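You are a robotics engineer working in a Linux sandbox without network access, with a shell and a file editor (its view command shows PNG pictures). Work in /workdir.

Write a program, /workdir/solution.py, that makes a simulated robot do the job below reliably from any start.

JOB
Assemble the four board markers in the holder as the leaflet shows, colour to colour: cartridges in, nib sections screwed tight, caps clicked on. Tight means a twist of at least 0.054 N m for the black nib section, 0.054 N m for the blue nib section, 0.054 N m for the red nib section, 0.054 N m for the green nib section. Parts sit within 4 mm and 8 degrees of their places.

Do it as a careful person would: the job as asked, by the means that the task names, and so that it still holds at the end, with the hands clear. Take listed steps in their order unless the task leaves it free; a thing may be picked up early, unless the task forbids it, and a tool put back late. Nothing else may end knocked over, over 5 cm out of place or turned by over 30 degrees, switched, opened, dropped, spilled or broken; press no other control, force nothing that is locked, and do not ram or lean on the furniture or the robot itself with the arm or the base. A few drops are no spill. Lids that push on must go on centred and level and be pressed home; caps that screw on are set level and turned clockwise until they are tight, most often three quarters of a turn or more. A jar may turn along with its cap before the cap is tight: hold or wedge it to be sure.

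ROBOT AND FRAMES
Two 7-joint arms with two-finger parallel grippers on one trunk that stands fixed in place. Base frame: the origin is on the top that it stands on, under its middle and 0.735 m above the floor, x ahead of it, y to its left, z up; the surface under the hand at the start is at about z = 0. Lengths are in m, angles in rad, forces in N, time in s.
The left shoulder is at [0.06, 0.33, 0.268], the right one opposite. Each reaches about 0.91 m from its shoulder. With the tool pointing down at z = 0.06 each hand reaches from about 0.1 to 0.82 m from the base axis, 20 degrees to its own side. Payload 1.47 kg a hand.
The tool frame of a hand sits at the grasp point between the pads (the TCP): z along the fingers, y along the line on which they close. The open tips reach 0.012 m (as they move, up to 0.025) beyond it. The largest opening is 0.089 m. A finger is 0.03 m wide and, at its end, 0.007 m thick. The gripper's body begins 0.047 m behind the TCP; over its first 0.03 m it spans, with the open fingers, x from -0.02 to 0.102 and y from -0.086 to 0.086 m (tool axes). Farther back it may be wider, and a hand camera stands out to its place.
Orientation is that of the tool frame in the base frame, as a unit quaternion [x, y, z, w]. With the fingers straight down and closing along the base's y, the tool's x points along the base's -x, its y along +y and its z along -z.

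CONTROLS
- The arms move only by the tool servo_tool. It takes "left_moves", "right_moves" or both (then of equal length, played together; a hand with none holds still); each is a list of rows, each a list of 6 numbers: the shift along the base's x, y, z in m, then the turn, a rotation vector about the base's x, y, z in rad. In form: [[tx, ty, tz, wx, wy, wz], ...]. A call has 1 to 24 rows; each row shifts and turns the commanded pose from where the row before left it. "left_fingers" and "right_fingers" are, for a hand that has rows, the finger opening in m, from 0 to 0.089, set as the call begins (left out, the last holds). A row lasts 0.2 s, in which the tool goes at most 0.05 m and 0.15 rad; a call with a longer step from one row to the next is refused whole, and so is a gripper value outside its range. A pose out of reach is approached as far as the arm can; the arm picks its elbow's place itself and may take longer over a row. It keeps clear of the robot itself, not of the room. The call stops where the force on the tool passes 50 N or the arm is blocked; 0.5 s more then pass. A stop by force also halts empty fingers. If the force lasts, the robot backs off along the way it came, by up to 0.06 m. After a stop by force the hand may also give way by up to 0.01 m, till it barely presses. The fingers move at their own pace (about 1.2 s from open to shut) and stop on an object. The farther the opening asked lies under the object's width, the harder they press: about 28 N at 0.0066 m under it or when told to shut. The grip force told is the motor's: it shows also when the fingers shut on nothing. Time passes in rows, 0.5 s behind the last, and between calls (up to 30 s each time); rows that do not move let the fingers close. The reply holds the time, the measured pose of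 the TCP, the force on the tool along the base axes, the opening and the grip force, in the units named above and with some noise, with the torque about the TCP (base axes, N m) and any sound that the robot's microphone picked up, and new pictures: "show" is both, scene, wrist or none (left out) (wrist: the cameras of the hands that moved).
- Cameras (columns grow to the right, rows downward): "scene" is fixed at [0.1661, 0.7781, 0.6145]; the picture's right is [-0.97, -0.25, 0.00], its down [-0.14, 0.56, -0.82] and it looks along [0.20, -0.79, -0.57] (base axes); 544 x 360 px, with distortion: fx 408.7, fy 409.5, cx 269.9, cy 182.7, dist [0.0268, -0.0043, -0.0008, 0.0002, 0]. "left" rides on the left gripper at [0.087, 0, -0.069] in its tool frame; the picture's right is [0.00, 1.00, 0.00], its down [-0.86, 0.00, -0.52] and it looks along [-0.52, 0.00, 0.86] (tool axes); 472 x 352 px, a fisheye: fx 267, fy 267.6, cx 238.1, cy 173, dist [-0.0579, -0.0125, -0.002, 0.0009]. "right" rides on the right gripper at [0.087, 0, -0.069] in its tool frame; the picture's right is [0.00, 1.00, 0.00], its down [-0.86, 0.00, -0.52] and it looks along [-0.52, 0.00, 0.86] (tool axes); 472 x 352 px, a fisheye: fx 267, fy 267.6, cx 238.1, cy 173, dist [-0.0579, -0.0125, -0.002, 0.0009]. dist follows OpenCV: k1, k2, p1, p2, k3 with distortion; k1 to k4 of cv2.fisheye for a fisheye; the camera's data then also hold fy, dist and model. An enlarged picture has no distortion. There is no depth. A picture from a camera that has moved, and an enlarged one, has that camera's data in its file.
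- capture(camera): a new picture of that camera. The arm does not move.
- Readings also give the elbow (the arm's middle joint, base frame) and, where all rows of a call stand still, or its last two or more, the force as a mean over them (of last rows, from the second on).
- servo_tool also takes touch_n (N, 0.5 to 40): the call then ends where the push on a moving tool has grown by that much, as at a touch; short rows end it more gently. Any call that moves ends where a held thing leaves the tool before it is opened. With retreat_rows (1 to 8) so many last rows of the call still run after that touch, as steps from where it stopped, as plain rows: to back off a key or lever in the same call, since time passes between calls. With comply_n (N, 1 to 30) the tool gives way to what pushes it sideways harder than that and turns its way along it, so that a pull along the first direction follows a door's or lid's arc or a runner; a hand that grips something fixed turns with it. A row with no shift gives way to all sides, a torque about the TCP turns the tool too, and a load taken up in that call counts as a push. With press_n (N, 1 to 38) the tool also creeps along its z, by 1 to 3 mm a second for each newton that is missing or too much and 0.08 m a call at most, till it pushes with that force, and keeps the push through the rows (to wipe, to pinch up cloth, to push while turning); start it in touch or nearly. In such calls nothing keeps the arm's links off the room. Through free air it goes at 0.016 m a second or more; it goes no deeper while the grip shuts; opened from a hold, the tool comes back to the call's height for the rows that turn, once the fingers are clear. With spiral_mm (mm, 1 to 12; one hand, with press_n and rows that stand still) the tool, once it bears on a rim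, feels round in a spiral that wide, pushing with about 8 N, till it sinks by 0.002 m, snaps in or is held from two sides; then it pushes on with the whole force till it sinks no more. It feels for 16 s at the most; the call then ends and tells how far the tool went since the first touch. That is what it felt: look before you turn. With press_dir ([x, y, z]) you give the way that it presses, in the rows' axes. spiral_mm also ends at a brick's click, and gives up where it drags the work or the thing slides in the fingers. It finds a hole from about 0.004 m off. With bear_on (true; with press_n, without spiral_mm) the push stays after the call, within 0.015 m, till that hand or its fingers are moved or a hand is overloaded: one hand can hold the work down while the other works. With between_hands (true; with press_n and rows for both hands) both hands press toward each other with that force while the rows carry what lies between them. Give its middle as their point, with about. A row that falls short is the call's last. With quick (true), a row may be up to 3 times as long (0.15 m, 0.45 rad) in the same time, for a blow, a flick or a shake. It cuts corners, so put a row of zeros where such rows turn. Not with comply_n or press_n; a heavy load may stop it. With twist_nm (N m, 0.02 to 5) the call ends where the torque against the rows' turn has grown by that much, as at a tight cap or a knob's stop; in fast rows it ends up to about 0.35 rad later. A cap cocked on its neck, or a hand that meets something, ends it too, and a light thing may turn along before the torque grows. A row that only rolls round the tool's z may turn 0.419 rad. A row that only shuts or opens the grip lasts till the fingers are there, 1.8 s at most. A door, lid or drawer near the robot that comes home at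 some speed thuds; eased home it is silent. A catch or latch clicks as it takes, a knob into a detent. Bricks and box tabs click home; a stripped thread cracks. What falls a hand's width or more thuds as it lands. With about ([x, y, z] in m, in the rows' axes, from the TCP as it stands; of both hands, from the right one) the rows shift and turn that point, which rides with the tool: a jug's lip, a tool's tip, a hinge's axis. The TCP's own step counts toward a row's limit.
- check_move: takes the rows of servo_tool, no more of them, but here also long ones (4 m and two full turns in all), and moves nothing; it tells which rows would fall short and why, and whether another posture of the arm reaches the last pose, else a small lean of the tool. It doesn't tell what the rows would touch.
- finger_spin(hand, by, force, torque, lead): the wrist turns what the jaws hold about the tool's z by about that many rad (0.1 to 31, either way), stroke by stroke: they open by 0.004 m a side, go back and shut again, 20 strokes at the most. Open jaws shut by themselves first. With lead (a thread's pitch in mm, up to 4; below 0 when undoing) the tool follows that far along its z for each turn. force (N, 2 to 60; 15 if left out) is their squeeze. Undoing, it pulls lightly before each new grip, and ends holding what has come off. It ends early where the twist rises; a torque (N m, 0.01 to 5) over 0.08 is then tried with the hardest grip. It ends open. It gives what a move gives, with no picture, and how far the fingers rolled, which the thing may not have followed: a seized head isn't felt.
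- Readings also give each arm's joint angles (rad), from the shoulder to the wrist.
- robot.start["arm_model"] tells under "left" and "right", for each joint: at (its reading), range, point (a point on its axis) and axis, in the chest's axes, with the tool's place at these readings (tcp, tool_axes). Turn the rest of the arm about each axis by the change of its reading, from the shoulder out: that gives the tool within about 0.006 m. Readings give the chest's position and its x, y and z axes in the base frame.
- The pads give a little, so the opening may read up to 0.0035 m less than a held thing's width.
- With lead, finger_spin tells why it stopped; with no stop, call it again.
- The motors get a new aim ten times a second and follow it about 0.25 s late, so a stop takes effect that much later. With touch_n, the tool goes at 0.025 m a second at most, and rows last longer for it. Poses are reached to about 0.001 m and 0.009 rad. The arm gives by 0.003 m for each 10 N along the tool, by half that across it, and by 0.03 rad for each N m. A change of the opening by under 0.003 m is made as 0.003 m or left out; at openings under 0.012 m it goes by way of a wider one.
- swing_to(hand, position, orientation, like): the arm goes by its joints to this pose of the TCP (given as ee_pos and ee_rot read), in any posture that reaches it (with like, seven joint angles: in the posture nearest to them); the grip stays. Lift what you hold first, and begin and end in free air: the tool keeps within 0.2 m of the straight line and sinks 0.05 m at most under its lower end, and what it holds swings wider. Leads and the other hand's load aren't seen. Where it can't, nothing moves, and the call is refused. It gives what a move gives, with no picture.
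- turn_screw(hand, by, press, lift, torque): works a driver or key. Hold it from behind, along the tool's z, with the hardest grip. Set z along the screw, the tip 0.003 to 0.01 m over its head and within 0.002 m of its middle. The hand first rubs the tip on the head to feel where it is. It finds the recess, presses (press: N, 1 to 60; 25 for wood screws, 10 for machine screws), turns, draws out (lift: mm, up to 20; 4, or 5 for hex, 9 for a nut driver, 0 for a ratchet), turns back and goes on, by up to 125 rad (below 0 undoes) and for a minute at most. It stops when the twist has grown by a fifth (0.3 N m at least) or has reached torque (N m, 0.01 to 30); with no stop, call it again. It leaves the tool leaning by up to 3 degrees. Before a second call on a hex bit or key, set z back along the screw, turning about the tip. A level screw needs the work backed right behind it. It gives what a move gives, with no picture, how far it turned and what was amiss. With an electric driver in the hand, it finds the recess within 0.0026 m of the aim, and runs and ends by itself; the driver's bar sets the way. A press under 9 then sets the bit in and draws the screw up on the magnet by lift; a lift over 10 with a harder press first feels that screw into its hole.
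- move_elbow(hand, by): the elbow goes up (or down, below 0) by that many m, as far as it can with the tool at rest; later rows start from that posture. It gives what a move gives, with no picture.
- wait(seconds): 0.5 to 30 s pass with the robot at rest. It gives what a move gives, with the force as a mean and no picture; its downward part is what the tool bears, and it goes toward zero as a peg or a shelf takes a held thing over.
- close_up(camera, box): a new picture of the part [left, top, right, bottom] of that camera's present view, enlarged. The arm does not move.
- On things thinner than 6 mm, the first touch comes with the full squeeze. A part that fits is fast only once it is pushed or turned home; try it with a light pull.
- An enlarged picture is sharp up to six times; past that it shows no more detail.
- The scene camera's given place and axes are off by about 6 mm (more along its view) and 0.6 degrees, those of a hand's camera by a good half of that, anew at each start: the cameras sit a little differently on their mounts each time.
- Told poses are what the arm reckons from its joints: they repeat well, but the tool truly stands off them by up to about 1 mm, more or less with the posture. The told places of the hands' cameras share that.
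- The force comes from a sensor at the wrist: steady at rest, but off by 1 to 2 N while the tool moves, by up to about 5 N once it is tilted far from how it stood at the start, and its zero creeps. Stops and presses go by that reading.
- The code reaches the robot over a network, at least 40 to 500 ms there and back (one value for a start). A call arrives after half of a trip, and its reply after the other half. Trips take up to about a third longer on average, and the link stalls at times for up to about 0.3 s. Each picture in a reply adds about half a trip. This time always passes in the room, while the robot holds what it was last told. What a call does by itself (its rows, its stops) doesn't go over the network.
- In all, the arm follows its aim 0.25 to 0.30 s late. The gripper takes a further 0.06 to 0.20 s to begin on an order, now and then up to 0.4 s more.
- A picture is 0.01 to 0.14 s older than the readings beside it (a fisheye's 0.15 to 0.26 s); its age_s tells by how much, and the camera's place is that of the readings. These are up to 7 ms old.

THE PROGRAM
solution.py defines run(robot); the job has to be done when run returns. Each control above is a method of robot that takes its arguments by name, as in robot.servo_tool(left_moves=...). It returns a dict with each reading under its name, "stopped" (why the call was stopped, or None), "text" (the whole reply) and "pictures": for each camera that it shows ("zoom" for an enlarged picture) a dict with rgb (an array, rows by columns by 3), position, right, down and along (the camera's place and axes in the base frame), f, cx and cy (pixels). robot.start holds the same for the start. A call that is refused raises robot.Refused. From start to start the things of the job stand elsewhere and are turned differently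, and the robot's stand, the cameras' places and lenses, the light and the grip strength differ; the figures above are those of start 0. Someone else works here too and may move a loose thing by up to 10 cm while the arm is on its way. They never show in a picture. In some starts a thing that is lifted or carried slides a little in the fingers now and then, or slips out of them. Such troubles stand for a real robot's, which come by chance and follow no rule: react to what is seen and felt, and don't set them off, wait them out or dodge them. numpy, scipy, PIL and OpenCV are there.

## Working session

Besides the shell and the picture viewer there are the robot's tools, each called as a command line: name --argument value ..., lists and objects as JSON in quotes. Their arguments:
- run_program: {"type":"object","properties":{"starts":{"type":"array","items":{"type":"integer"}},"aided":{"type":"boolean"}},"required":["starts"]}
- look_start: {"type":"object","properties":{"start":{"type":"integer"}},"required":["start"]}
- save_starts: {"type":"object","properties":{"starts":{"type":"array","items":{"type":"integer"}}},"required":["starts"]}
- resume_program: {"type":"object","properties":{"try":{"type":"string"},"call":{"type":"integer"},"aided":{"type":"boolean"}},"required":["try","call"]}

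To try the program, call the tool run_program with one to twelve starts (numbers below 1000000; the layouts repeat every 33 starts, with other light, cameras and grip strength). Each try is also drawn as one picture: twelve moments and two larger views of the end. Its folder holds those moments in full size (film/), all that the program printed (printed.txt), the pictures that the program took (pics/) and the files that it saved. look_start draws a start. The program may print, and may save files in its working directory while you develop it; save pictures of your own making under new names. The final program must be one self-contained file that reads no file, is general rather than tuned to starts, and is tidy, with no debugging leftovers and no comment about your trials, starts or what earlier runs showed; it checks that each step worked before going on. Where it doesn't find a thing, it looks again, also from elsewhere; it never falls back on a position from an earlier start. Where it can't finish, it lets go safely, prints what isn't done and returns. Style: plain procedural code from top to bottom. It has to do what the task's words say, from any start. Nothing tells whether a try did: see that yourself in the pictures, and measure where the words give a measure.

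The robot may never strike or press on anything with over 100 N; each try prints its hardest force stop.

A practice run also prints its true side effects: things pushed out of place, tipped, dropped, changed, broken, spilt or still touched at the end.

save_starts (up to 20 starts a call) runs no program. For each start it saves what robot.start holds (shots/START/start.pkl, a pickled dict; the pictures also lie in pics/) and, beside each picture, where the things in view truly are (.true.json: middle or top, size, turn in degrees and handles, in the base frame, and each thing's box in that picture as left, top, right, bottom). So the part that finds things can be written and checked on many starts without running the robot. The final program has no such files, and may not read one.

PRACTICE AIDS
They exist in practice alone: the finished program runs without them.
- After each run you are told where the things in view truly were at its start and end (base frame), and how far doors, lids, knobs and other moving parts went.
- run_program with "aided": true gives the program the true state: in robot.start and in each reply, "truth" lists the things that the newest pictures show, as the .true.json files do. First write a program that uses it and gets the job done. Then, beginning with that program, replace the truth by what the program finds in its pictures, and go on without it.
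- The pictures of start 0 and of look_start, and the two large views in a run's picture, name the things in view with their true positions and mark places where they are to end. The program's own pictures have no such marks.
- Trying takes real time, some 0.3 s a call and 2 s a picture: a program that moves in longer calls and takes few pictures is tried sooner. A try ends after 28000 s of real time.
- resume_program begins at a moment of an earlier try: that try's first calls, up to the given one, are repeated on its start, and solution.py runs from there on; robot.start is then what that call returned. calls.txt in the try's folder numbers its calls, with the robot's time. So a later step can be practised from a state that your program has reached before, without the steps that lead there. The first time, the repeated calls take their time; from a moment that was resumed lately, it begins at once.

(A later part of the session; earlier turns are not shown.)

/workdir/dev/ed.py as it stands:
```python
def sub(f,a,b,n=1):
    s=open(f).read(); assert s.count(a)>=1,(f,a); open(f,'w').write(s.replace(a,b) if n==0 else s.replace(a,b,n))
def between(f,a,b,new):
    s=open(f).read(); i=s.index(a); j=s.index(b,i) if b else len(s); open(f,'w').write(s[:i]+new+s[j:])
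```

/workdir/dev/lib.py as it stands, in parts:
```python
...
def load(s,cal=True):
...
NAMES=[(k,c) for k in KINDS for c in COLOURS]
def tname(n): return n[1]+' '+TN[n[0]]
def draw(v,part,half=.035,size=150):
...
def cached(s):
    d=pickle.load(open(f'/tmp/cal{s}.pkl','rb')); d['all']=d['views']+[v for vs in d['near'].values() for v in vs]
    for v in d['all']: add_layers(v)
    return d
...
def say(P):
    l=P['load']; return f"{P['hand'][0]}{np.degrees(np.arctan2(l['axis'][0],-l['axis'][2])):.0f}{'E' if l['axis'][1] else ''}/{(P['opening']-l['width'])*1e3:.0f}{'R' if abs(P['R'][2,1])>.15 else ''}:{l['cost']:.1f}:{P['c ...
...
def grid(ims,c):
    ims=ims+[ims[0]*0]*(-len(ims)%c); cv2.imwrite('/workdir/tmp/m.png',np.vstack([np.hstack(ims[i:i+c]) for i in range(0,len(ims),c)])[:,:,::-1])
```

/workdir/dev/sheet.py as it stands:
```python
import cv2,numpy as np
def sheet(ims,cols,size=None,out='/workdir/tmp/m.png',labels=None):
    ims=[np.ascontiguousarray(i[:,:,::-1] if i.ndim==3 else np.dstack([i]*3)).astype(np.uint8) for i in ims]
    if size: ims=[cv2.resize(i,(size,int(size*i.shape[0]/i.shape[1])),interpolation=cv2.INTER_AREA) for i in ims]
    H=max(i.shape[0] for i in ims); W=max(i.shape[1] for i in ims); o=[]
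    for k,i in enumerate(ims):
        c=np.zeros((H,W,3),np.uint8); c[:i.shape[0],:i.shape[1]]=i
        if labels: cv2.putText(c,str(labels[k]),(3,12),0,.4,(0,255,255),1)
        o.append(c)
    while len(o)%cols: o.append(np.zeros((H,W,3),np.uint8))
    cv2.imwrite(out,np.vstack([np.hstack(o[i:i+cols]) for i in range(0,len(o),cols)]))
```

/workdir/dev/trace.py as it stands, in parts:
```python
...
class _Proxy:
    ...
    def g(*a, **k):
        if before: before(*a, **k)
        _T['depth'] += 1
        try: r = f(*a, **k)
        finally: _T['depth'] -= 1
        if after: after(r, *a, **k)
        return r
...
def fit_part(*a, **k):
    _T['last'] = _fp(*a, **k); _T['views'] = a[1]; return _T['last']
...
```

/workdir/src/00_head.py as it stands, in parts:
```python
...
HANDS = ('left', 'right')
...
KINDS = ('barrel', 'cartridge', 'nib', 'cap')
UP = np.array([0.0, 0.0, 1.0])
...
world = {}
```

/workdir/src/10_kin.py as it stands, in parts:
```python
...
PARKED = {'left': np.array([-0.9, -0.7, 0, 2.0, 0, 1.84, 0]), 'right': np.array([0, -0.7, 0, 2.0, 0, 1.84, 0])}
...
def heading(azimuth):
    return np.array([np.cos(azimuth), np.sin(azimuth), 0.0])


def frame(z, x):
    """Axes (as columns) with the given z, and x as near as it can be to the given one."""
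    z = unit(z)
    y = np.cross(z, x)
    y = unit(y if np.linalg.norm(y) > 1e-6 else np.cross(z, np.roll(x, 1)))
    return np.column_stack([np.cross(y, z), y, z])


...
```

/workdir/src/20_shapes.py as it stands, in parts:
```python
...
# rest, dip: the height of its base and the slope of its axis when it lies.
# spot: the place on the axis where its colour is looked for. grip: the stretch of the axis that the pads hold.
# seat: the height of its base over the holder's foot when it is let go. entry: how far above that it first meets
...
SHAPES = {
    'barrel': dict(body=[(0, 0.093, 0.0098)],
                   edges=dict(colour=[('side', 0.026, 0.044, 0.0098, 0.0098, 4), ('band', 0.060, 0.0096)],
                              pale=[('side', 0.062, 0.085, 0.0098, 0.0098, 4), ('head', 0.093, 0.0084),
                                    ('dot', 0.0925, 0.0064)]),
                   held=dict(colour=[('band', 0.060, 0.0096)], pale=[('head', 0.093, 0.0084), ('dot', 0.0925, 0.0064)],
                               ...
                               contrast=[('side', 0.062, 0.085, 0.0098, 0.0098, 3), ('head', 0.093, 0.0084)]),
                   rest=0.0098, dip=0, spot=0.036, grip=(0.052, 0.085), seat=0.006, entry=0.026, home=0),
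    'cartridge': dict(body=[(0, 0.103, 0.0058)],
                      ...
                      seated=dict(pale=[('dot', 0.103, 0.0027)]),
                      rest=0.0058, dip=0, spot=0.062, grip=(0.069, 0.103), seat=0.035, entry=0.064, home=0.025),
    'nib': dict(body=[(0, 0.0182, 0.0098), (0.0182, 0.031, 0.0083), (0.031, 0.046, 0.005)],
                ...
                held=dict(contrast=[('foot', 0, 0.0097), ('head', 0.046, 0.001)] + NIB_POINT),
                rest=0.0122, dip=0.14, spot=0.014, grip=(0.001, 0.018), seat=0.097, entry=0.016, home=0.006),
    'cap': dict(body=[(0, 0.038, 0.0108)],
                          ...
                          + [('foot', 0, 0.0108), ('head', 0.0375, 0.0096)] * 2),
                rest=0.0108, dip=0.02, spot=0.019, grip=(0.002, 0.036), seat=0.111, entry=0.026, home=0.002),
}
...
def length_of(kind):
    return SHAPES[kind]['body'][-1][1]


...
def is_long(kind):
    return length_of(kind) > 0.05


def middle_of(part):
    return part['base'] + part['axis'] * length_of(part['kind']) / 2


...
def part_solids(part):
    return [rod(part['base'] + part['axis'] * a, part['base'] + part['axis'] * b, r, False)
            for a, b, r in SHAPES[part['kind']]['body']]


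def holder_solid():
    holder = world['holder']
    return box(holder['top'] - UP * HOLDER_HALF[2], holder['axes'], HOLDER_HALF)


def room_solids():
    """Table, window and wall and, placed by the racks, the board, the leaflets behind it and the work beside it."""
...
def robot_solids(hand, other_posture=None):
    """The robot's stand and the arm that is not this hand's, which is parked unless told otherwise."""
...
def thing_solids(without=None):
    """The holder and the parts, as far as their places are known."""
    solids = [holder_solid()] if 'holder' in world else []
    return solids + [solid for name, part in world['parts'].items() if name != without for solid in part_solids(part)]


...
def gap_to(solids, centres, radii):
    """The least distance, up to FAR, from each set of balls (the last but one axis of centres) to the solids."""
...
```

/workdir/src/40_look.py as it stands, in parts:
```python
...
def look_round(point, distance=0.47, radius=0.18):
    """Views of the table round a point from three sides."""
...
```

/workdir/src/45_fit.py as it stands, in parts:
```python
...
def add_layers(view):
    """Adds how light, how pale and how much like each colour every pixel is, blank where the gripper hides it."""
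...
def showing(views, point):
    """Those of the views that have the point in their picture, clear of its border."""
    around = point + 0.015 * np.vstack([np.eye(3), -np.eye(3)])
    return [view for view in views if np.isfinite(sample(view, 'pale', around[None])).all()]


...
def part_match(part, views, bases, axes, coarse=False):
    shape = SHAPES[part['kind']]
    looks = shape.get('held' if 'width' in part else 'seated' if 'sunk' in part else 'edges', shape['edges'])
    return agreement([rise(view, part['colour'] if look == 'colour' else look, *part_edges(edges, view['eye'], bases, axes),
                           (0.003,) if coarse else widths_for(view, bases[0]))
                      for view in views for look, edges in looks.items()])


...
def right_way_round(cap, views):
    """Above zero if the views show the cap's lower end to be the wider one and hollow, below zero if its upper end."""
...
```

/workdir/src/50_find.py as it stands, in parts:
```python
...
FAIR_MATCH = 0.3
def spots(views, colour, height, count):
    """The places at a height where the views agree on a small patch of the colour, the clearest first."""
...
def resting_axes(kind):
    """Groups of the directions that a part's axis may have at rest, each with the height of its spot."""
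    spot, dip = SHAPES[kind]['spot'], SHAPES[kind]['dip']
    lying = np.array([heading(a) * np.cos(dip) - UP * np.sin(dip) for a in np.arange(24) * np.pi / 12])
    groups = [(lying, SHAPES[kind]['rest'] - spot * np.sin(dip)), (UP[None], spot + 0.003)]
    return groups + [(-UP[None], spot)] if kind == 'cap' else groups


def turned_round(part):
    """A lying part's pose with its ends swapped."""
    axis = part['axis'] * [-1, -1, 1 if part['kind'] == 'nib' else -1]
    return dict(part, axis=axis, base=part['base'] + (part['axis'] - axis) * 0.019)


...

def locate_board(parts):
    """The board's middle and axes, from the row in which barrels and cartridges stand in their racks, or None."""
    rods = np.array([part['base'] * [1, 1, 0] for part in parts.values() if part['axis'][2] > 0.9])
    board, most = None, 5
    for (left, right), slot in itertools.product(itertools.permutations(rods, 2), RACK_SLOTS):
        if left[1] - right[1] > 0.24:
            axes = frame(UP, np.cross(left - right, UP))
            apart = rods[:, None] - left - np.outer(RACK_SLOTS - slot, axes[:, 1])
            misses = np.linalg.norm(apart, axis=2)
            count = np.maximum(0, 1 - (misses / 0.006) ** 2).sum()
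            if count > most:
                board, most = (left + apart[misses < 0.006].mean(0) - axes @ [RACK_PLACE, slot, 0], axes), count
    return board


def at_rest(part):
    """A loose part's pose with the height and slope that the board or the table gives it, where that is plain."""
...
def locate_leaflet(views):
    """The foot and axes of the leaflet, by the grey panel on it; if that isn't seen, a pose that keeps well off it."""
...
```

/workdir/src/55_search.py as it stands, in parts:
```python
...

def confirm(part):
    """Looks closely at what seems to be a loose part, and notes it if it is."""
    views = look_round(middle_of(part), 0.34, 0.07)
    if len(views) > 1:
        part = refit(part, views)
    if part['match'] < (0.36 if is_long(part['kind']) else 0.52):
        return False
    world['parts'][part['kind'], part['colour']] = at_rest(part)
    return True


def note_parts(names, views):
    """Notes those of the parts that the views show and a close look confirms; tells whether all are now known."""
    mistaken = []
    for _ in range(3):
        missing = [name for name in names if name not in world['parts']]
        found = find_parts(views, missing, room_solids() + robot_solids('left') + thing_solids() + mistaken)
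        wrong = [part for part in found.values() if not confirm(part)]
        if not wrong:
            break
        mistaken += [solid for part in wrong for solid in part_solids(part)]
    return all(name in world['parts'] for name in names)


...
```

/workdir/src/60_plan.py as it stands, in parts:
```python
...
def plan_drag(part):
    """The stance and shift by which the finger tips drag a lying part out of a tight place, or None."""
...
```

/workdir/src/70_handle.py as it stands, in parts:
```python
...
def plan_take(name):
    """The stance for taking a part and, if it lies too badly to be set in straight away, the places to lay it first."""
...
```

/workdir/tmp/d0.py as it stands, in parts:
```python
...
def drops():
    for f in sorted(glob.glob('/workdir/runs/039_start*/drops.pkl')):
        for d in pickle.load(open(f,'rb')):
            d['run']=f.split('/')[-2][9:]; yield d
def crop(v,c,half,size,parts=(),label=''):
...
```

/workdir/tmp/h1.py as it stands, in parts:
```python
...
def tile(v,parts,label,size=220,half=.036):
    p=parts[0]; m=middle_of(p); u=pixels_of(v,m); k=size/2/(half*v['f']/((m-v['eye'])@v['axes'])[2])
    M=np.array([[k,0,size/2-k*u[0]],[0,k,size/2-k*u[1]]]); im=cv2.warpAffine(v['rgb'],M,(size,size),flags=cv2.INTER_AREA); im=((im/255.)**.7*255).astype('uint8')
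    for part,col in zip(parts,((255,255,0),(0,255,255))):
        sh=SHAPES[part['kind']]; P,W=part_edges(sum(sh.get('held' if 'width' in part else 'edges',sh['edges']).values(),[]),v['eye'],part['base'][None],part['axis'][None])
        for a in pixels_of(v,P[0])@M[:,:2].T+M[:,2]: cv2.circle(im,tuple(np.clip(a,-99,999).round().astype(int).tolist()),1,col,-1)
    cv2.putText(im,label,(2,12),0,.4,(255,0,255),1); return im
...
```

View /workdir/tmp/m.png

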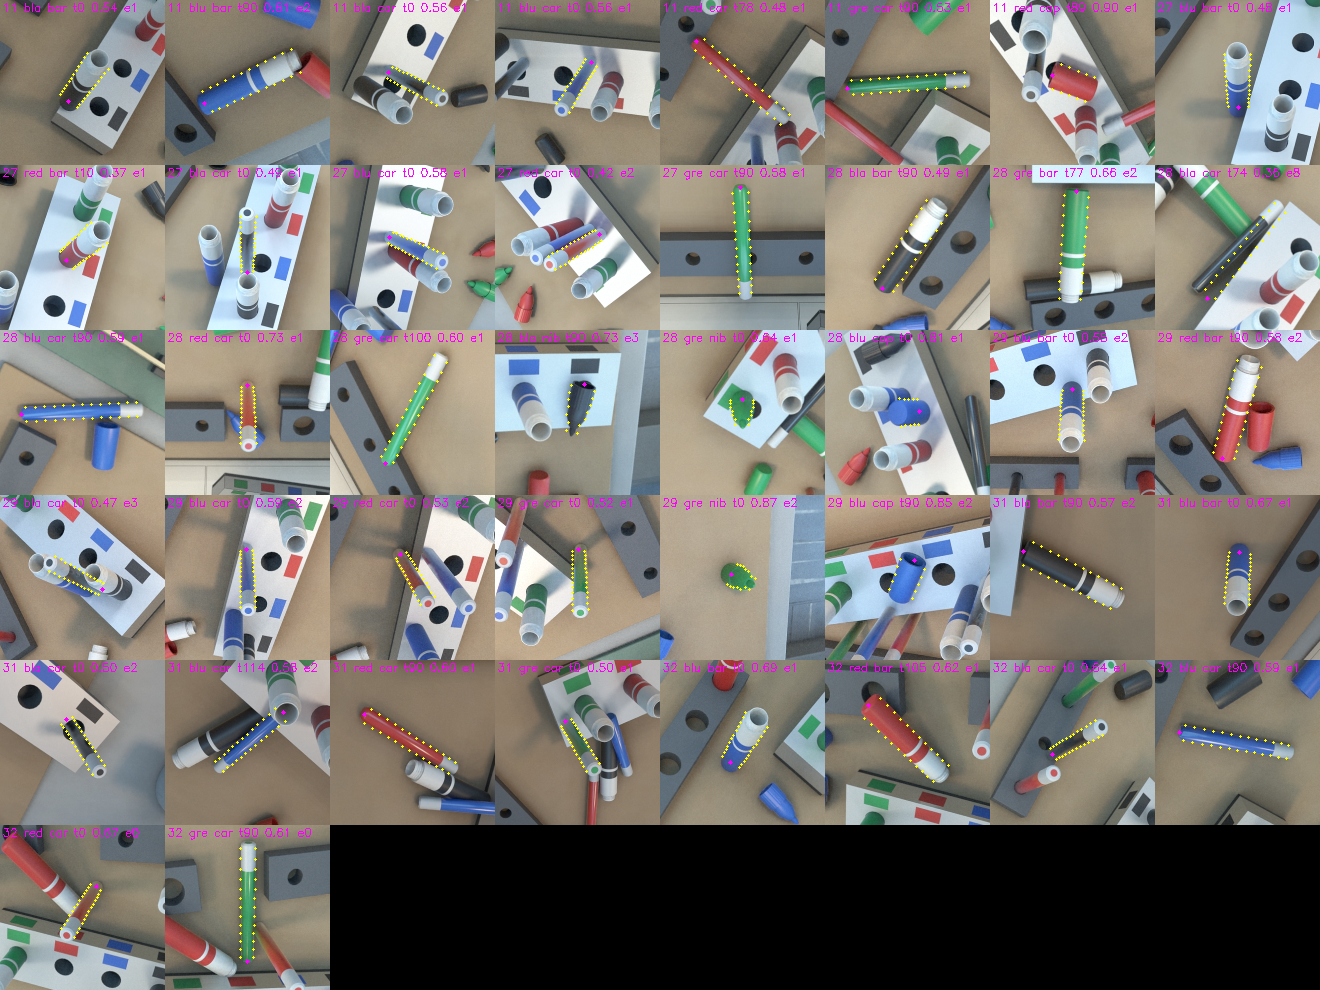

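```bash
cd /workdir && export OMP_NUM_THREADS=1 OPENBLAS_NUM_THREADS=1 && cat tmp/t5.py; ls /tmp/cal*.pkl | wc -l; for k in nib cap; do echo $k; for r in runs/035_start* runs/038_start*; do awk -v k=$k '/==/{c=$3} c==k && $2=="top"{print $3}' $r/trace.txt; done | sort -n | head -14 | tr '\n' ' '; echo; done
```

```text
exec(open('/workdir/dev/lib.py').read())
GOOD_MATCH=.2
for s in map(int,sys.argv[1:]):
    d=cached(s); t0=time.time(); T=d['truth']; world.pop('board',None)
    h=world['holder']=d['holder']; t=T['marker holder']
    line=f"{s} holder {h['match']:.2f}"
    found=find_parts(d['views'],NAMES[:8],robot_solids('left')+[holder_solid()])
    b=locate_board(found)
    if b is None: print(s,'no board',{n:(round(p['match'],2),middle_of(p).round(3),p['axis'][2].round(1)) for n,p in found.items()}); continue
    world['board']=b; L=world['leaflet']=locate_leaflet(d['views']); line+=f' leaflet {((L[0]-b[0])*1e3).round()[:2]} {L[1][1,0]:.2f}'
    found.update(find_parts(d['views'],NAMES[8:],scene_solids('left',parts=found)))
    bad=[]; errs=[]
    for n in NAMES:
        if n not in found: bad.append(f'{n} missing'); continue
        e=(middle_of(found[n])-T[tname(n)]['centre'])*1e3 if tname(n) in T else np.zeros(3)
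        errs.append(e)
        if np.abs(e).max()>4 or found[n]['match']<(.42 if n in NAMES[:8] else .6): bad.append(f"{n[1]} {n[0]} {found[n]['match']:.2f} {e.round().astype(int)}")
    print(line,'caps',[round(float(right_way_round(found['cap',c],showing(d['views'],middle_of(found['cap',c])))),1) for c in COLOURS],f'{time.time()-t0:.0f}s rms {np.sqrt(np.median(np.square(errs),0)).round(1)}',bad,flush=True)
    pickle.dump((h,b,L,found),open(f'/workdir/tmp/found{s}.pkl','wb'))
22
nib
-0.01 0.04 0.05 0.06 0.06 0.07 0.07 0.07 0.07 0.10 0.47 0.48 0.70 0.71 
cap
0.70 0.70 0.72 0.73 0.73 0.73 0.74 0.74 0.74 0.74 0.75 0.75 0.76 0.76 
```

```bash
cd /workdir && export OMP_NUM_THREADS=1 OPENBLAS_NUM_THREADS=1 && python3 - <<'E'
exec(open('dev/ed.py').read())
sub('src/20_shapes.py',"# spot: the place on the axis where its colour is looked for. grip:","# hue: the length of its coloured stretch. spot: the place where that is looked for. grip:")
sub('src/20_shapes.py',"rest=0.0098, dip=0, spot","rest=0.0098, dip=0, hue=0.06, spot")
sub('src/20_shapes.py',"rest=0.0058, dip=0, spot","rest=0.0058, dip=0, hue=0.081, spot")
sub('src/20_shapes.py',"dip=0.14, spot","dip=0.14, hue=0.038, spot")
sub('src/20_shapes.py',"dip=0.02, spot","dip=0.02, hue=0.038, spot")
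between('src/50_find.py',"def turned_round","def locate_board",'''def odd_axes():
    """Such groups for a part that may also lean on something or rest on top of it."""
    sloping = [heading(a) * np.cos(slope) + UP * np.sin(slope)
               for a in np.arange(24) * np.pi / 12 for slope in np.arange(-3, 4) * 0.28]
    return [(np.array(sloping + [UP, -UP]), height) for height in (0.012, 0.027, 0.042, 0.057)]


def turned_round(part):
    """A part's pose with its ends swapped and its coloured stretch where it was."""
    axis = part['axis'] * [-1, -1, 1 if part['kind'] == 'nib' else -1]
    return dict(part, axis=axis, base=part['base'] + (part['axis'] - axis) * SHAPES[part['kind']]['hue'] / 2)


def slid_along(part, views):
    """A part's best pose on the line of its axis."""
    bases = part['base'] + np.outer(np.linspace(-0.6, 0.6, 61) * SHAPES[part['kind']]['hue'], part['axis'])
    return dict(part, base=bases[part_match(part, views, bases, np.tile(part['axis'], (61, 1))).argmax()])


def refit(part, views, shift, turn):
    """A loose part's pose from views from several sides, from a guess that may have it the wrong way round."""
    axes, spread = frame(UP, part['axis']), np.array([shift, shift, shift, turn, turn, 0.15])
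    if is_long(part['kind']):
        part = fit_part(part, views, axes, spread)
        guesses = [slid_along(guess, views) for guess in (part, turned_round(part))]
    else:
        guesses = [part, turned_round(part)] if part['kind'] == 'nib' else [part]
    part = max((fit_part(guess, views, axes, spread) for guess in guesses), key=lambda fit: fit['match'])
    if part['kind'] == 'cap' and right_way_round(part, views) < 0:
        part = turned_round(part)
    return fit_part(part, views, axes, spread / 2)


def rough_poses(part, views, solids, groups):
    """The most likely poses of a part outside the solids, each with the views that show it."""
    x, y = np.meshgrid(*[np.linspace(-0.008, 0.008, 5)] * 2)
    shifts, guesses = np.stack([x.ravel(), y.ravel(), 0 * x.ravel()], 1), []
    for directions, height in groups:
        axes = np.repeat(directions, len(shifts), 0)
        places = [place for place in spots(views, part['colour'], height + 0.005, 60) if gap_to(solids, place[None], 0.0) > 0]
        for place in places[:16 if part['colour'] == 'black' else 6]:
            near = showing(views, place)
            bases = place + np.tile(shifts, (len(directions), 1)) - axes * SHAPES[part['kind']]['spot']
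            scores = part_match(part, near, bases, axes, coarse=True)
            guesses.append((scores.max(), dict(part, base=bases[scores.argmax()], axis=axes[scores.argmax()]), near))
    guesses.sort(key=lambda guess: -guess[0])
    return [guess[1:] for guess in guesses[:2 * len(groups)] if guess[0] > 0.15]


def find_parts(views, names, solids):
    """The poses of those of the named parts that the views show outside the solids. A single one may rest anyhow."""
    candidates = []
    for kind, colour in names:
        groups = resting_axes(kind) + (odd_axes() if len(names) == 1 else [])
        candidates += [refit(guess, near, 0.003, 0.1 if len(names) == 1 else 0.04)
                       for guess, near in rough_poses(dict(kind=kind, colour=colour), views, solids, groups)]
    found = {}
    for part in sorted(candidates, key=lambda part: -part['match']):
        name = part['kind'], part['colour']
        taken = [solid for other in found.values() for solid in part_solids(other)]
        spot = part['base'] + part['axis'] * SHAPES[part['kind']]['spot']
        if name not in found and part['match'] > FAIR_MATCH and gap_to(taken + solids, spot[None], 0.002) > 0:
            found[name] = part
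    return found


''')
between('src/55_search.py',"def confirm","def note_parts",'''def confirm(part):
    """Looks closely at what seems to be a loose part, and tells whether it is. It is noted as what it turns out to be."""
    kind, colour = part['kind'], part['colour']
    views = look_round(middle_of(part), 0.34, 0.05 + 0.4 * length_of(kind))
    if len(views) > 1:
        alike = [other for other in KINDS if is_long(other) == is_long(kind)
                 and 'sunk' not in world['parts'].get((other, colour), {})]
        part = max((refit(dict(part, kind=other), views, 0.003, 0.08) for other in alike), key=lambda fit: fit['match'])
    name = part['kind'], colour
    if part['match'] > world['parts'].get(name, dict(match=0.36 if is_long(kind) else 0.52))['match']:
        world['parts'][name] = at_rest(part)
    return (kind, colour) in world['parts']


''')
E
cat > tmp/d1.py <<'E'
__name__='x'; exec(open('/workdir/tmp/d0.py').read())
for d in drops():
    if d['run'] not in sys.argv[1:] or len(d['far'])<2: continue
    world.update(pickle.loads(d['state'])); name=d['name']; c=np.array(d['truth']['centre']); t0=time.time()
    far=[add_layers(v) for v in d['far']]; near=[add_layers(v) for v in d['near']]
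    f=find_parts(far,[name],room_solids()+robot_solids('left')+thing_solids()).get(name)
    msg=f"{d['run']} {name[1]} {name[0]} z{c[2]:.3f} t{d['truth']['tilt']} shown{len(showing(far,c))} {time.time()-t0:.0f}s "
    E=lambda f:f"{f['match']:.2f} e{np.linalg.norm(middle_of(f)-c)*1e3:.0f} t{np.degrees(np.arccos(f['axis'][2])):.0f}"
    ok=False
    if f:
        msg+=E(f); look_round=lambda *a:near
        if np.linalg.norm(middle_of(f)-c)<.03:
            ok=confirm(f); g=world['parts'].get(name)
            msg+=' -> '+(E(g) if g else 'rejected'); ok=ok and np.linalg.norm(middle_of(g)-c)<.0035 and ('fit' not in d or g['axis']@d['fit']['axis']>.99)
            if g: pickle.dump(dict(world,chance=None),open(f"/tmp/drop_{d['run']}_{name[0]}_{name[1]}.pkl",'wb'))
    print('ok ' if ok else 'BAD',msg,flush=True)
E
python3 tmp/d1.py 11 27 28 > tmp/o1.txt 2>&1 & python3 tmp/d1.py 29 31 32 > tmp/o2.txt 2>&1; wait; cat tmp/o1.txt tmp/o2.txt
```

```text
ok  11 black barrel z0.087 t0 shown3 11s 0.55 e1 t1 -> 0.54 e1 t1
ok  11 blue barrel z0.018 t90 shown3 6s 0.62 e0 t93 -> 0.60 e1 t90
BAD 11 black cartridge z0.092 t0 shown3 9s 0.37 e217 t49
BAD 11 blue cartridge z0.092 t0 shown3 4s 0.32 e225 t116
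ok  11 red cartridge z0.040 t78 shown3 5s 0.49 e1 t75 -> 0.48 e1 t76
ok  11 green cartridge z0.014 t90 shown3 5s 0.49 e1 t90 -> 0.53 e0 t90
ok  11 black nib z0.017 t98 shown3 7s 0.67 e1 t98 -> 0.77 e0 t98
ok  11 blue nib z0.009 t99 shown3 3s 0.86 e0 t100 -> 0.92 e0 t98
ok  11 red nib z0.009 t99 shown3 4s 0.89 e1 t101 -> 0.93 e0 t98
ok  11 green nib z0.017 t99 shown3 3s 0.86 e1 t98 -> 0.90 e1 t98
ok  11 black cap z0.019 t90 shown3 7s 0.77 e1 t90 -> 0.80 e1 t91
ok  11 blue cap z0.019 t90 shown3 3s 0.93 e1 t89 -> 0.95 e1 t91
ok  11 red cap z0.051 t89 shown3 3s 0.77 e0 t86 -> 0.90 e1 t89
ok  27 blue barrel z0.055 t0 shown3 4s 0.38 e1 t1 -> 0.48 e1 t0
ok  27 red barrel z0.076 t10 shown3 4s 0.35 e2 t8 -> 0.37 e2 t12
BAD 27 black cartridge z0.092 t0 shown3 8s 0.39 e232 t109
BAD 27 blue cartridge z0.092 t0 shown3 4s 0.31 e68 t97
BAD 27 red cartridge z0.092 t0 shown3 3s 
ok  27 green cartridge z0.030 t90 shown3 3s 0.52 e2 t90 -> 0.58 e1 t91
ok  27 black nib z0.017 t98 shown3 6s 0.81 e1 t101 -> 0.86 e0 t98
ok  27 blue nib z0.017 t98 shown3 4s 0.93 e1 t99 -> 0.96 e0 t98
ok  27 red nib z0.009 t98 shown3 4s 0.91 e1 t101 -> 0.93 e0 t98
ok  27 green nib z0.017 t99 shown3 3s 0.77 e1 t96 -> 0.83 e0 t98
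ok  27 blue cap z0.019 t90 shown3 3s 0.92 e1 t89 -> 0.95 e1 t91
ok  27 red cap z0.019 t90 shown3 3s 0.90 e0 t88 -> 0.95 e1 t91
ok  28 black barrel z0.018 t90 shown3 8s 0.48 e3 t93 -> 0.49 e1 t90
ok  28 green barrel z0.028 t77 shown3 4s 0.66 e1 t78 -> 0.66 e2 t75
BAD 28 black cartridge z0.027 t74 shown3 8s 0.42 e13 t85 -> 0.42 e12 t84
ok  28 blue cartridge z0.014 t90 shown3 4s 0.59 e3 t92 -> 0.59 e1 t92
ok  28 red cartridge z0.060 t0 shown3 5s 0.69 e2 t0 -> 0.73 e1 t0
ok  28 green cartridge z0.022 t100 shown3 4s 0.60 e1 t102 -> 0.60 e1 t102
ok  28 black nib z0.048 t90 shown3 6s 0.67 e2 t88 -> 0.73 e3 t85
ok  28 blue nib z0.017 t99 shown3 3s 0.90 e2 t99 -> 0.93 e0 t98
ok  28 red nib z0.017 t98 shown3 3s 0.93 e0 t99 -> 0.95 e0 t98
BAD 28 green nib z0.063 t0 shown3 3s 0.63 e24 t168 -> 0.61 e26 t167
ok  28 black cap z0.019 t90 shown3 4s 0.78 e2 t90 -> 0.82 e1 t91
ok  28 blue cap z0.059 t0 shown3 2s 0.62 e2 t3 -> 0.81 e1 t2
ok  29 blue barrel z0.087 t0 shown3 5s 0.51 e2 t1 -> 0.55 e2 t0
ok  29 red barrel z0.018 t90 shown3 5s 0.54 e2 t92 -> 0.58 e2 t90
BAD 29 black cartridge z0.092 t0 shown3 9s 0.39 e268 t103
ok  29 blue cartridge z0.092 t0 shown3 4s 0.60 e1 t1 -> 0.60 e2 t2
ok  29 red cartridge z0.060 t0 shown3 5s 0.53 e2 t1 -> 0.53 e2 t0
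BAD 29 green cartridge z0.060 t0 shown3 2s 0.31 e71 t86
ok  29 black nib z0.017 t99 shown3 7s 0.87 e2 t102 -> 0.88 e2 t98
ok  29 blue nib z0.017 t99 shown3 3s 0.92 e2 t99 -> 0.94 e2 t98
ok  29 green nib z0.031 t0 shown3 2s 0.84 e4 t2 -> 0.87 e2 t0
ok  29 black cap z0.019 t90 shown3 6s 0.77 e2 t90 -> 0.81 e2 t91
ok  29 blue cap z0.051 t90 shown3 3s 0.80 e3 t89 -> 0.85 e2 t92
ok  31 black barrel z0.018 t90 shown3 7s 0.58 e2 t93 -> 0.57 e1 t90
ok  31 blue barrel z0.055 t0 shown3 4s 0.61 e1 t0 -> 0.67 e1 t0
ok  31 black cartridge z0.066 t0 shown3 8s 0.55 e1 t2 -> 0.52 e3 t2
ok  31 blue cartridge z0.034 t114 shown3 5s 0.59 e2 t116 -> 0.58 e2 t115
ok  31 red cartridge z0.014 t90 shown3 5s 0.65 e1 t92 -> 0.60 e1 t90
BAD 31 green cartridge z0.092 t0 shown3 4s 
ok  31 black nib z0.017 t98 shown3 6s 0.82 e1 t101 -> 0.84 e1 t99
ok  31 blue nib z0.017 t99 shown3 4s 0.92 e1 t101 -> 0.95 e0 t98
ok  31 red nib z0.017 t99 shown3 3s 0.89 e1 t97 -> 0.89 e1 t98
ok  31 black cap z0.019 t89 shown3 4s 0.71 e1 t91 -> 0.81 e1 t91
ok  31 blue cap z0.019 t90 shown3 3s 0.93 e1 t93 -> 0.94 e1 t91
ok  31 red cap z0.019 t90 shown3 3s 0.93 e2 t91 -> 0.96 e1 t91
ok  32 blue barrel z0.055 t0 shown3 4s 0.60 e2 t1 -> 0.69 e1 t0
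ok  32 red barrel z0.028 t105 shown3 5s 0.60 e2 t108 -> 0.62 e1 t108
ok  32 black cartridge z0.076 t0 shown3 8s 0.64 e1 t1 -> 0.64 e1 t0
ok  32 blue cartridge z0.014 t90 shown3 5s 0.61 e2 t91 -> 0.59 e1 t90
ok  32 red cartridge z0.060 t0 shown3 4s 0.64 e1 t1 -> 0.67 e1 t0
ok  32 green cartridge z0.014 t90 shown3 5s 0.67 e1 t91 -> 0.61 e0 t90
ok  32 blue nib z0.017 t99 shown3 3s 0.89 e1 t100 -> 0.88 e1 t98
ok  32 red nib z0.017 t99 shown3 3s 0.95 e1 t99 -> 0.96 e1 t98
ok  32 green nib z0.017 t98 shown3 3s 0.88 e1 t97 -> 0.90 e0 t98
BAD 32 black cap z0.019 t90 shown3 5s 0.60 e159 t8
ok  32 blue cap z0.019 t90 shown3 3s 0.92 e0 t89 -> 0.94 e1 t91
ok  32 red cap z0.019 t90 shown3 4s 0.88 e0 t95 -> 0.95 e1 t91
```

```bash
cd /workdir && export OMP_NUM_THREADS=1 OPENBLAS_NUM_THREADS=1 && python3 - <<'E'
exec(open('dev/ed.py').read())
between('src/50_find.py',"def odd_axes","def turned_round",'''def odd_axes(kind):
    """Such groups for a part that leans on something, or lies or stands on a rack or on the holder."""
    sloping = np.array([heading(a) * np.cos(slope) + UP * np.sin(slope)
                        for a in np.arange(24) * np.pi / 12 for slope in np.arange(-3, 4) * 0.28])
    return ([(sloping, height) for height in (0.015, 0.03, 0.045)]
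            + [(UP[None], SHAPES[kind]['spot'] + foot) for foot in (0.019, 0.035)])


''')
sub('src/50_find.py',"odd_axes() if","odd_axes(kind) if")
sub('src/50_find.py',"""    axis = part['axis'] * [-1, -1, 1 if part['kind'] == 'nib' else -1]
""","""    lying_nib = part['kind'] == 'nib' and abs(part['axis'][2]) < 0.7
    axis = part['axis'] * [-1, -1, 1 if lying_nib else -1]
""")
s=open('tmp/d1.py').read()
s=s.replace("    world.update(pickle","    if os.environ.get('ONLY') and not any(l.startswith(f\"BAD {d['run']} {d['name'][1]} {d['name'][0]}\") for l in open('tmp/bad.txt')): continue\n    world.update(pickle")
open('tmp/d1.py','w').write(s)
E
cat tmp/o1.txt tmp/o2.txt > tmp/bad.txt; export ONLY=1; python3 tmp/d1.py 11 27 28 > tmp/o1.txt 2>&1 & python3 tmp/d1.py 29 31 32 > tmp/o2.txt 2>&1; wait; cat tmp/o1.txt tmp/o2.txt
```

```text
ok  11 black cartridge z0.092 t0 shown3 8s 0.51 e2 t2 -> 0.57 e2 t2
ok  11 blue cartridge z0.092 t0 shown3 3s 0.57 e2 t1 -> 0.57 e1 t1
ok  27 black cartridge z0.092 t0 shown3 7s 0.54 e2 t1 -> 0.49 e0 t1
ok  27 blue cartridge z0.092 t0 shown3 4s 0.60 e1 t2 -> 0.59 e1 t1
ok  27 red cartridge z0.092 t0 shown3 3s 0.46 e3 t3 -> 0.43 e2 t3
BAD 28 black cartridge z0.027 t74 shown3 7s 0.40 e10 t81 -> 0.42 e12 t84
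BAD 28 green nib z0.063 t0 shown3 3s 0.71 e5 t9 -> 0.67 e4 t9
BAD 29 black cartridge z0.092 t0 shown3 8s 0.38 e266 t110
BAD 29 green cartridge z0.060 t0 shown3 1s 0.31 e71 t87
ok  31 green cartridge z0.092 t0 shown3 4s 0.52 e3 t3 -> 0.52 e3 t3
BAD 32 black cap z0.019 t90 shown3 5s 0.61 e160 t8
```

```bash
cd /workdir && export OMP_NUM_THREADS=1 OPENBLAS_NUM_THREADS=1 && cat > tmp/d2.py <<'E'
__name__='x'; exec(open('/workdir/tmp/d0.py').read())
ims=[]
for d in drops():
    if (d['run'],*d['name']) not in [('28','nib','green'),('29','cartridge','black'),('29','cartridge','green'),('32','cap','black')]: continue
    world.update(pickle.loads(d['state'])); name=d['name']; c=np.array(d['truth']['centre'])
    far=[add_layers(v) for v in d['far']]; solids=room_solids()+robot_solids('left')+thing_solids()
    f=find_parts(far,[name],solids).get(name)
    print(d['run'],name,c,'found',middle_of(f),'gap',gap_to(solids,c[None],0.0))
    for g,near in rough_poses(dict(kind=name[0],colour=name[1]),far,solids,resting_axes(name[0])+odd_axes(name[0])):
        r=refit(g,near,.003,.1)
        if np.linalg.norm(middle_of(g)-c)<.04: print('   ',middle_of(g),g['axis'],round(r['match'],2),middle_of(r),r['axis'])
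    ims+=[crop(v,c,.06,220,[f],d['run']) for v in far]+[crop(v,middle_of(f),.06,220,[f],'found') for v in far]
grid(ims,6)
E
python3 tmp/d2.py
```

```text
28 ('nib', 'green') [0.318 0.186 0.063] found [0.3148 0.1836 0.0595] gap 0.023533525812057525
    [0.3072 0.1814 0.0433] [-0.6447 -0.1728 -0.7446] 0.69 [0.3144 0.1841 0.0582] [0.206  0.1126 0.972 ]
    [0.316 0.183 0.063] [0. 0. 1.] 0.71 [0.3148 0.1836 0.0595] [0.1398 0.0852 0.9865]
29 ('cartridge', 'black') [0.361 0.092 0.092] found [0.4836 0.3224 0.0386] gap 0.006161665057246558
29 ('cartridge', 'green') [ 0.438 -0.038  0.06 ] found [ 0.3733 -0.0626  0.0425] gap 0.026248979147681664
32 ('cap', 'black') [ 0.347 -0.025  0.019] found [0.3286 0.1286 0.0588] gap 0.011
    [ 0.345 -0.025  0.02 ] [-0.9659 -0.2588  0.    ] 0.59 [ 0.3465 -0.0249  0.0187] [0.9626 0.2707 0.0074]
    [ 0.35   -0.026   0.0154] [ 0.9657  0.2588 -0.02  ] 0.59 [ 0.3466 -0.0249  0.0187] [0.9627 0.2707 0.0035]
    [ 0.342 -0.032  0.02 ] [ 0.8184 -0.2193  0.5312] 0.38 [ 0.3437 -0.0315  0.022 ] [ 0.8658 -0.2129  0.4529]
    [ 0.354  -0.013   0.0154] [-0.2588  0.9657 -0.02  ] 0.34 [ 0.3542 -0.0137  0.0168] [-0.2662  0.9631 -0.0393]
    [ 0.354 -0.016  0.02 ] [ 0.2487 -0.9283 -0.2764] 0.34 [ 0.3535 -0.0137  0.0187] [-0.2977  0.9362  0.1867]
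```

View /workdir/tmp/m.png

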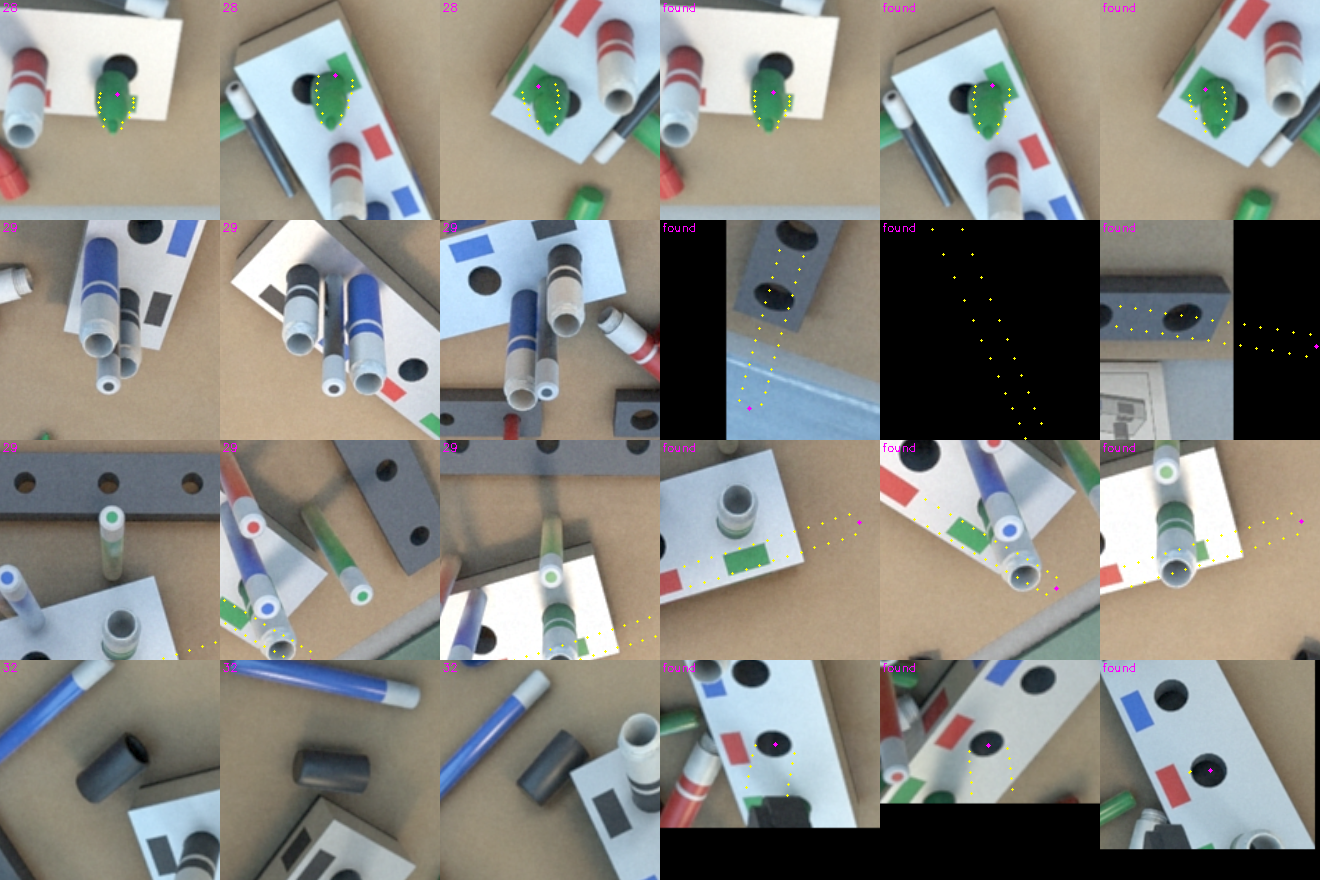

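```bash
cd /workdir && export OMP_NUM_THREADS=1 OPENBLAS_NUM_THREADS=1 && cat > tmp/t5.py <<'E'
exec(open('/workdir/dev/lib.py').read())
for s in map(int,sys.argv[1:]):
    d=cached(s); t0=time.time(); T=d['truth']; world.pop('board',None); world['parts']={}
    h=world['holder']=d['holder']
    found=find_parts(d['views'],NAMES[:8],robot_solids('left')+[holder_solid()])
    b=locate_board(found)
    if b is None: print(s,'no board'); continue
    world['board']=b; L=world['leaflet']=locate_leaflet(d['views']); world['parts']={n:at_rest(p) for n,p in found.items()}
    found=dict(world['parts']); found.update(find_parts(d['views'],NAMES[8:],room_solids()+robot_solids('left')+thing_solids()))
    bad=[]; errs=[]
    for n in NAMES:
        if n not in found: bad.append(f'{n} missing'); continue
        e=(middle_of(found[n])-T[tname(n)]['centre'])*1e3 if tname(n) in T else np.zeros(3)
        errs.append(e)
        if np.abs(e).max()>3 or found[n]['match']<(.42 if n in NAMES[:8] else .6) or (n in NAMES[:8] and found[n]['axis'][2]<1): bad.append(f"{n[1]} {n[0]} {found[n]['match']:.2f} {e.round().astype(int)} {found[n]['axis'][2]:.3f}")
    print(s,f'{time.time()-t0:.0f}s rms {np.sqrt(np.mean(np.square(errs[:8]),0)).round(1)}',bad,flush=True)
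E
L=($(ls /tmp/cal*.pkl | sed 's/[^0-9]//g')); python3 tmp/t5.py ${L[@]:0:11} > tmp/o1.txt 2>&1 & python3 tmp/t5.py ${L[@]:11} > tmp/o2.txt 2>&1; wait; cat tmp/o1.txt tmp/o2.txt
```

```text
1 30s rms [0.4 0.5 0.5] ['black cap 0.54 [-2 -1  0] -0.036']
10 24s rms [0.4 0.6 0.5] ['black nib 0.51 [0 0 0] -0.166', 'green nib 0.51 [-2  1 -1] -0.123']
11 30s rms [0.2 0.5 0.5] []
12 29s rms [0.4 0.6 0.5] []
13 28s rms [0.2 0.7 0.5] ['black nib 0.53 [-1  1  1] -0.129']
14 30s rms [0.8 0.2 0.5] []
18 29s rms [0.4 0.4 0.5] []
19 29s rms [0.9 0.5 0.5] []
2 25s rms [0.7 1.4 0.5] ['blue nib 0.82 [0 2 4] -0.156', 'black cap 0.50 [1 2 2] 0.032', 'red cap 0.70 [-2  3  5] -0.127']
23 28s rms [0.9 0.8 0.5] []
24 26s rms [0.3 0.6 0.5] []
25 28s rms [0.6 0.9 0.5] ['blue barrel 0.40 [ 0  1 -1] 1.000', "('nib', 'green') missing"]
26 29s rms [0.4 1.  0.5] ['green nib 0.52 [-1  1  3] -0.236']
3 28s rms [92.7 81.3 12.9] ['green barrel 0.34 [-262 -230  -36] 0.023', 'green cap 0.33 [0 0 0] 0.999']
30 27s rms [0.4 0.7 0.5] []
31 29s rms [0.6 1.1 0.5] []
4 28s rms [0.7 0.5 0.5] []
5 30s rms [0.5 0.9 0.5] []
6 28s rms [0.4 0.3 0.5] []
7 30s rms [0.5 0.8 0.5] []
8 34s rms [0.6 0.5 0.5] []
9 31s rms [0.5 0.5 0.5] []
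```

```bash
cd /workdir && export OMP_NUM_THREADS=1 OPENBLAS_NUM_THREADS=1 && cat > tmp/t6.py <<'E'
exec(open('/workdir/dev/lib.py').read())
ims=[]
for s,n in((3,('barrel','green')),(3,('cap','green')),(25,('nib','green'))):
    F=pickle.load(open(f'tmp/found{s}.pkl','rb')); p=F[3].get(n); print(s,n,p and (round(p['match'],2),middle_of(p),p['axis']))
    d=cached(s); world.update(holder=F[0],board=F[1],leaflet=F[2],parts={})
    if p:
        vs=showing(d['views'],middle_of(p))[:6]; ims+=[draw(v,p,.05,200) for v in vs]+[np.zeros((200,200,3),'uint8')]*(6-len(vs))
        sol=robot_solids('left')+[holder_solid()] if n[0]=='barrel' else room_solids()+robot_solids('left')
        for g,near in rough_poses(dict(kind=n[0],colour=n[1]),d['views'],sol,resting_axes(n[0])):
            r=refit(g,near,.003,.04); print('   ',middle_of(g),g['axis'],round(r['match'],2),middle_of(r),r['axis'])
grid(ims,6)
E
python3 tmp/t6.py
cat > tmp/d3.py <<'E'
exec(open('/workdir/dev/lib.py').read())
for f in sorted(glob.glob('/tmp/drop_*.pkl'))[int(sys.argv[1])::2]:
    world.update(pickle.load(open(f,'rb')),chance=np.random.default_rng(0)); world['barred']={h:[] for h in HANDS}
    world['reading']={h+'_joint angles':PARKED[h] for h in HANDS}
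    _,run,k,c=f[:-4].split('_'); p=world['parts'][k,c]
    if not is_long(k) and p['base'][2]<.025 and abs(p['axis'][2])<.7: continue
    st,goals=plan_take((k,c)); dr=None if st else plan_drag(p)
    print(run,c,k,f"z{p['base'][2]:.3f} up{p['axis'][2]:.1f}",say(st) if st else 'DRAG' if dr else 'NONE',len(goals),flush=True)
E
python3 tmp/d3.py 0 > tmp/o1.txt 2>&1 & python3 tmp/d3.py 1 > tmp/o2.txt 2>&1; wait; cat tmp/o1.txt tmp/o2.txt | sort
```

```text
11 black barrel z0.040 up1.0 l-0/16:2.5:8.5 0
11 black cartridge z0.040 up1.0 l-0/16:2.5:8.5 0
11 blue barrel z0.018 up-0.0 l-105/16:4.3:6.0 2
11 blue cartridge z0.040 up1.0 l-0/16:2.5:8.3 0
11 green cartridge z0.014 up-0.0 DRAG 0
11 red cap z0.051 up0.0 NONE 0
11 red cartridge z0.028 up0.2 l-90/16:4.8:6.5 2
27 black cartridge z0.040 up1.0 l-15/16:2.8:8.7 0
27 blue barrel z0.008 up1.0 l-15/16:2.8:8.7 0
27 blue cartridge z0.040 up1.0 l-0/16:2.5:8.9 0
27 green cartridge z0.031 up-0.0 l-75/16:4.0:12.6 0
27 red barrel z0.030 up1.0 l-15/16:2.8:9.1 0
27 red cartridge z0.040 up1.0 l-0/16:2.5:8.7 0
28 black barrel z0.018 up-0.0 DRAG 0
28 black cartridge z0.032 up0.1 l-75/16R:4.2:12.8 0
28 black nib z0.043 up0.1 l-120/16:5.3:10.2 2
28 blue cap z0.040 up1.0 NONE 0
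28 blue cartridge z0.016 up-0.0 l-105/6R:6.2:9.8 2
28 green barrel z0.017 up0.3 l-45/16:3.3:11.7 0
28 green cartridge z0.033 up-0.2 l-45/16:3.7:11.9 0
28 green nib z0.039 up1.0 NONE 0
28 red cartridge z0.008 up1.0 l-0/16:2.5:8.7 0
29 blue barrel z0.040 up1.0 l-0/16:2.5:8.4 0
29 blue cap z0.051 up-0.0 l-120/6R:3.0:6.3 2
29 blue cartridge z0.041 up1.0 l-0/16:2.5:8.4 0
29 green nib z0.008 up1.0 l-0/16:2.8:11.6 0
29 red barrel z0.018 up-0.0 l-105/16:5.1:6.9 2
29 red cartridge z0.008 up1.0 l-45/16:3.3:10.6 0
31 black barrel z0.018 up-0.0 l-30/16:3.0:11.2 0
31 black cartridge z0.014 up1.0 l-0/16:2.5:8.5 0
31 blue barrel z0.008 up1.0 l-0/16:2.5:8.5 0
31 blue cartridge z0.056 up-0.4 l-60/3R:8.7:15.5 2
31 green cartridge z0.040 up1.0 l-0/16:2.5:8.4 0
31 red cartridge z0.014 up-0.0 DRAG 0
32 black cartridge z0.024 up1.0 l-0/16:2.5:8.3 0
32 blue barrel z0.008 up1.0 l-0/16:2.5:8.4 0
32 blue cartridge z0.014 up-0.0 l-75/16:4.4:13.6 0
32 green cartridge z0.014 up-0.0 DRAG 0
32 red barrel z0.043 up-0.3 DRAG 0
32 red cartridge z0.008 up1.0 l-0/16:2.5:8.4 0Traceback (most recent call last):
  File "/workdir/tmp/t6.py", line 4, in <module>
    F=pickle.load(open(f'tmp/found{s}.pkl','rb')); p=F[3].get(n); print(s,n,p and (round(p['match'],2),middle_of(p),p['axis']))
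                                                     ~^^^
IndexError: tuple index out of range
```

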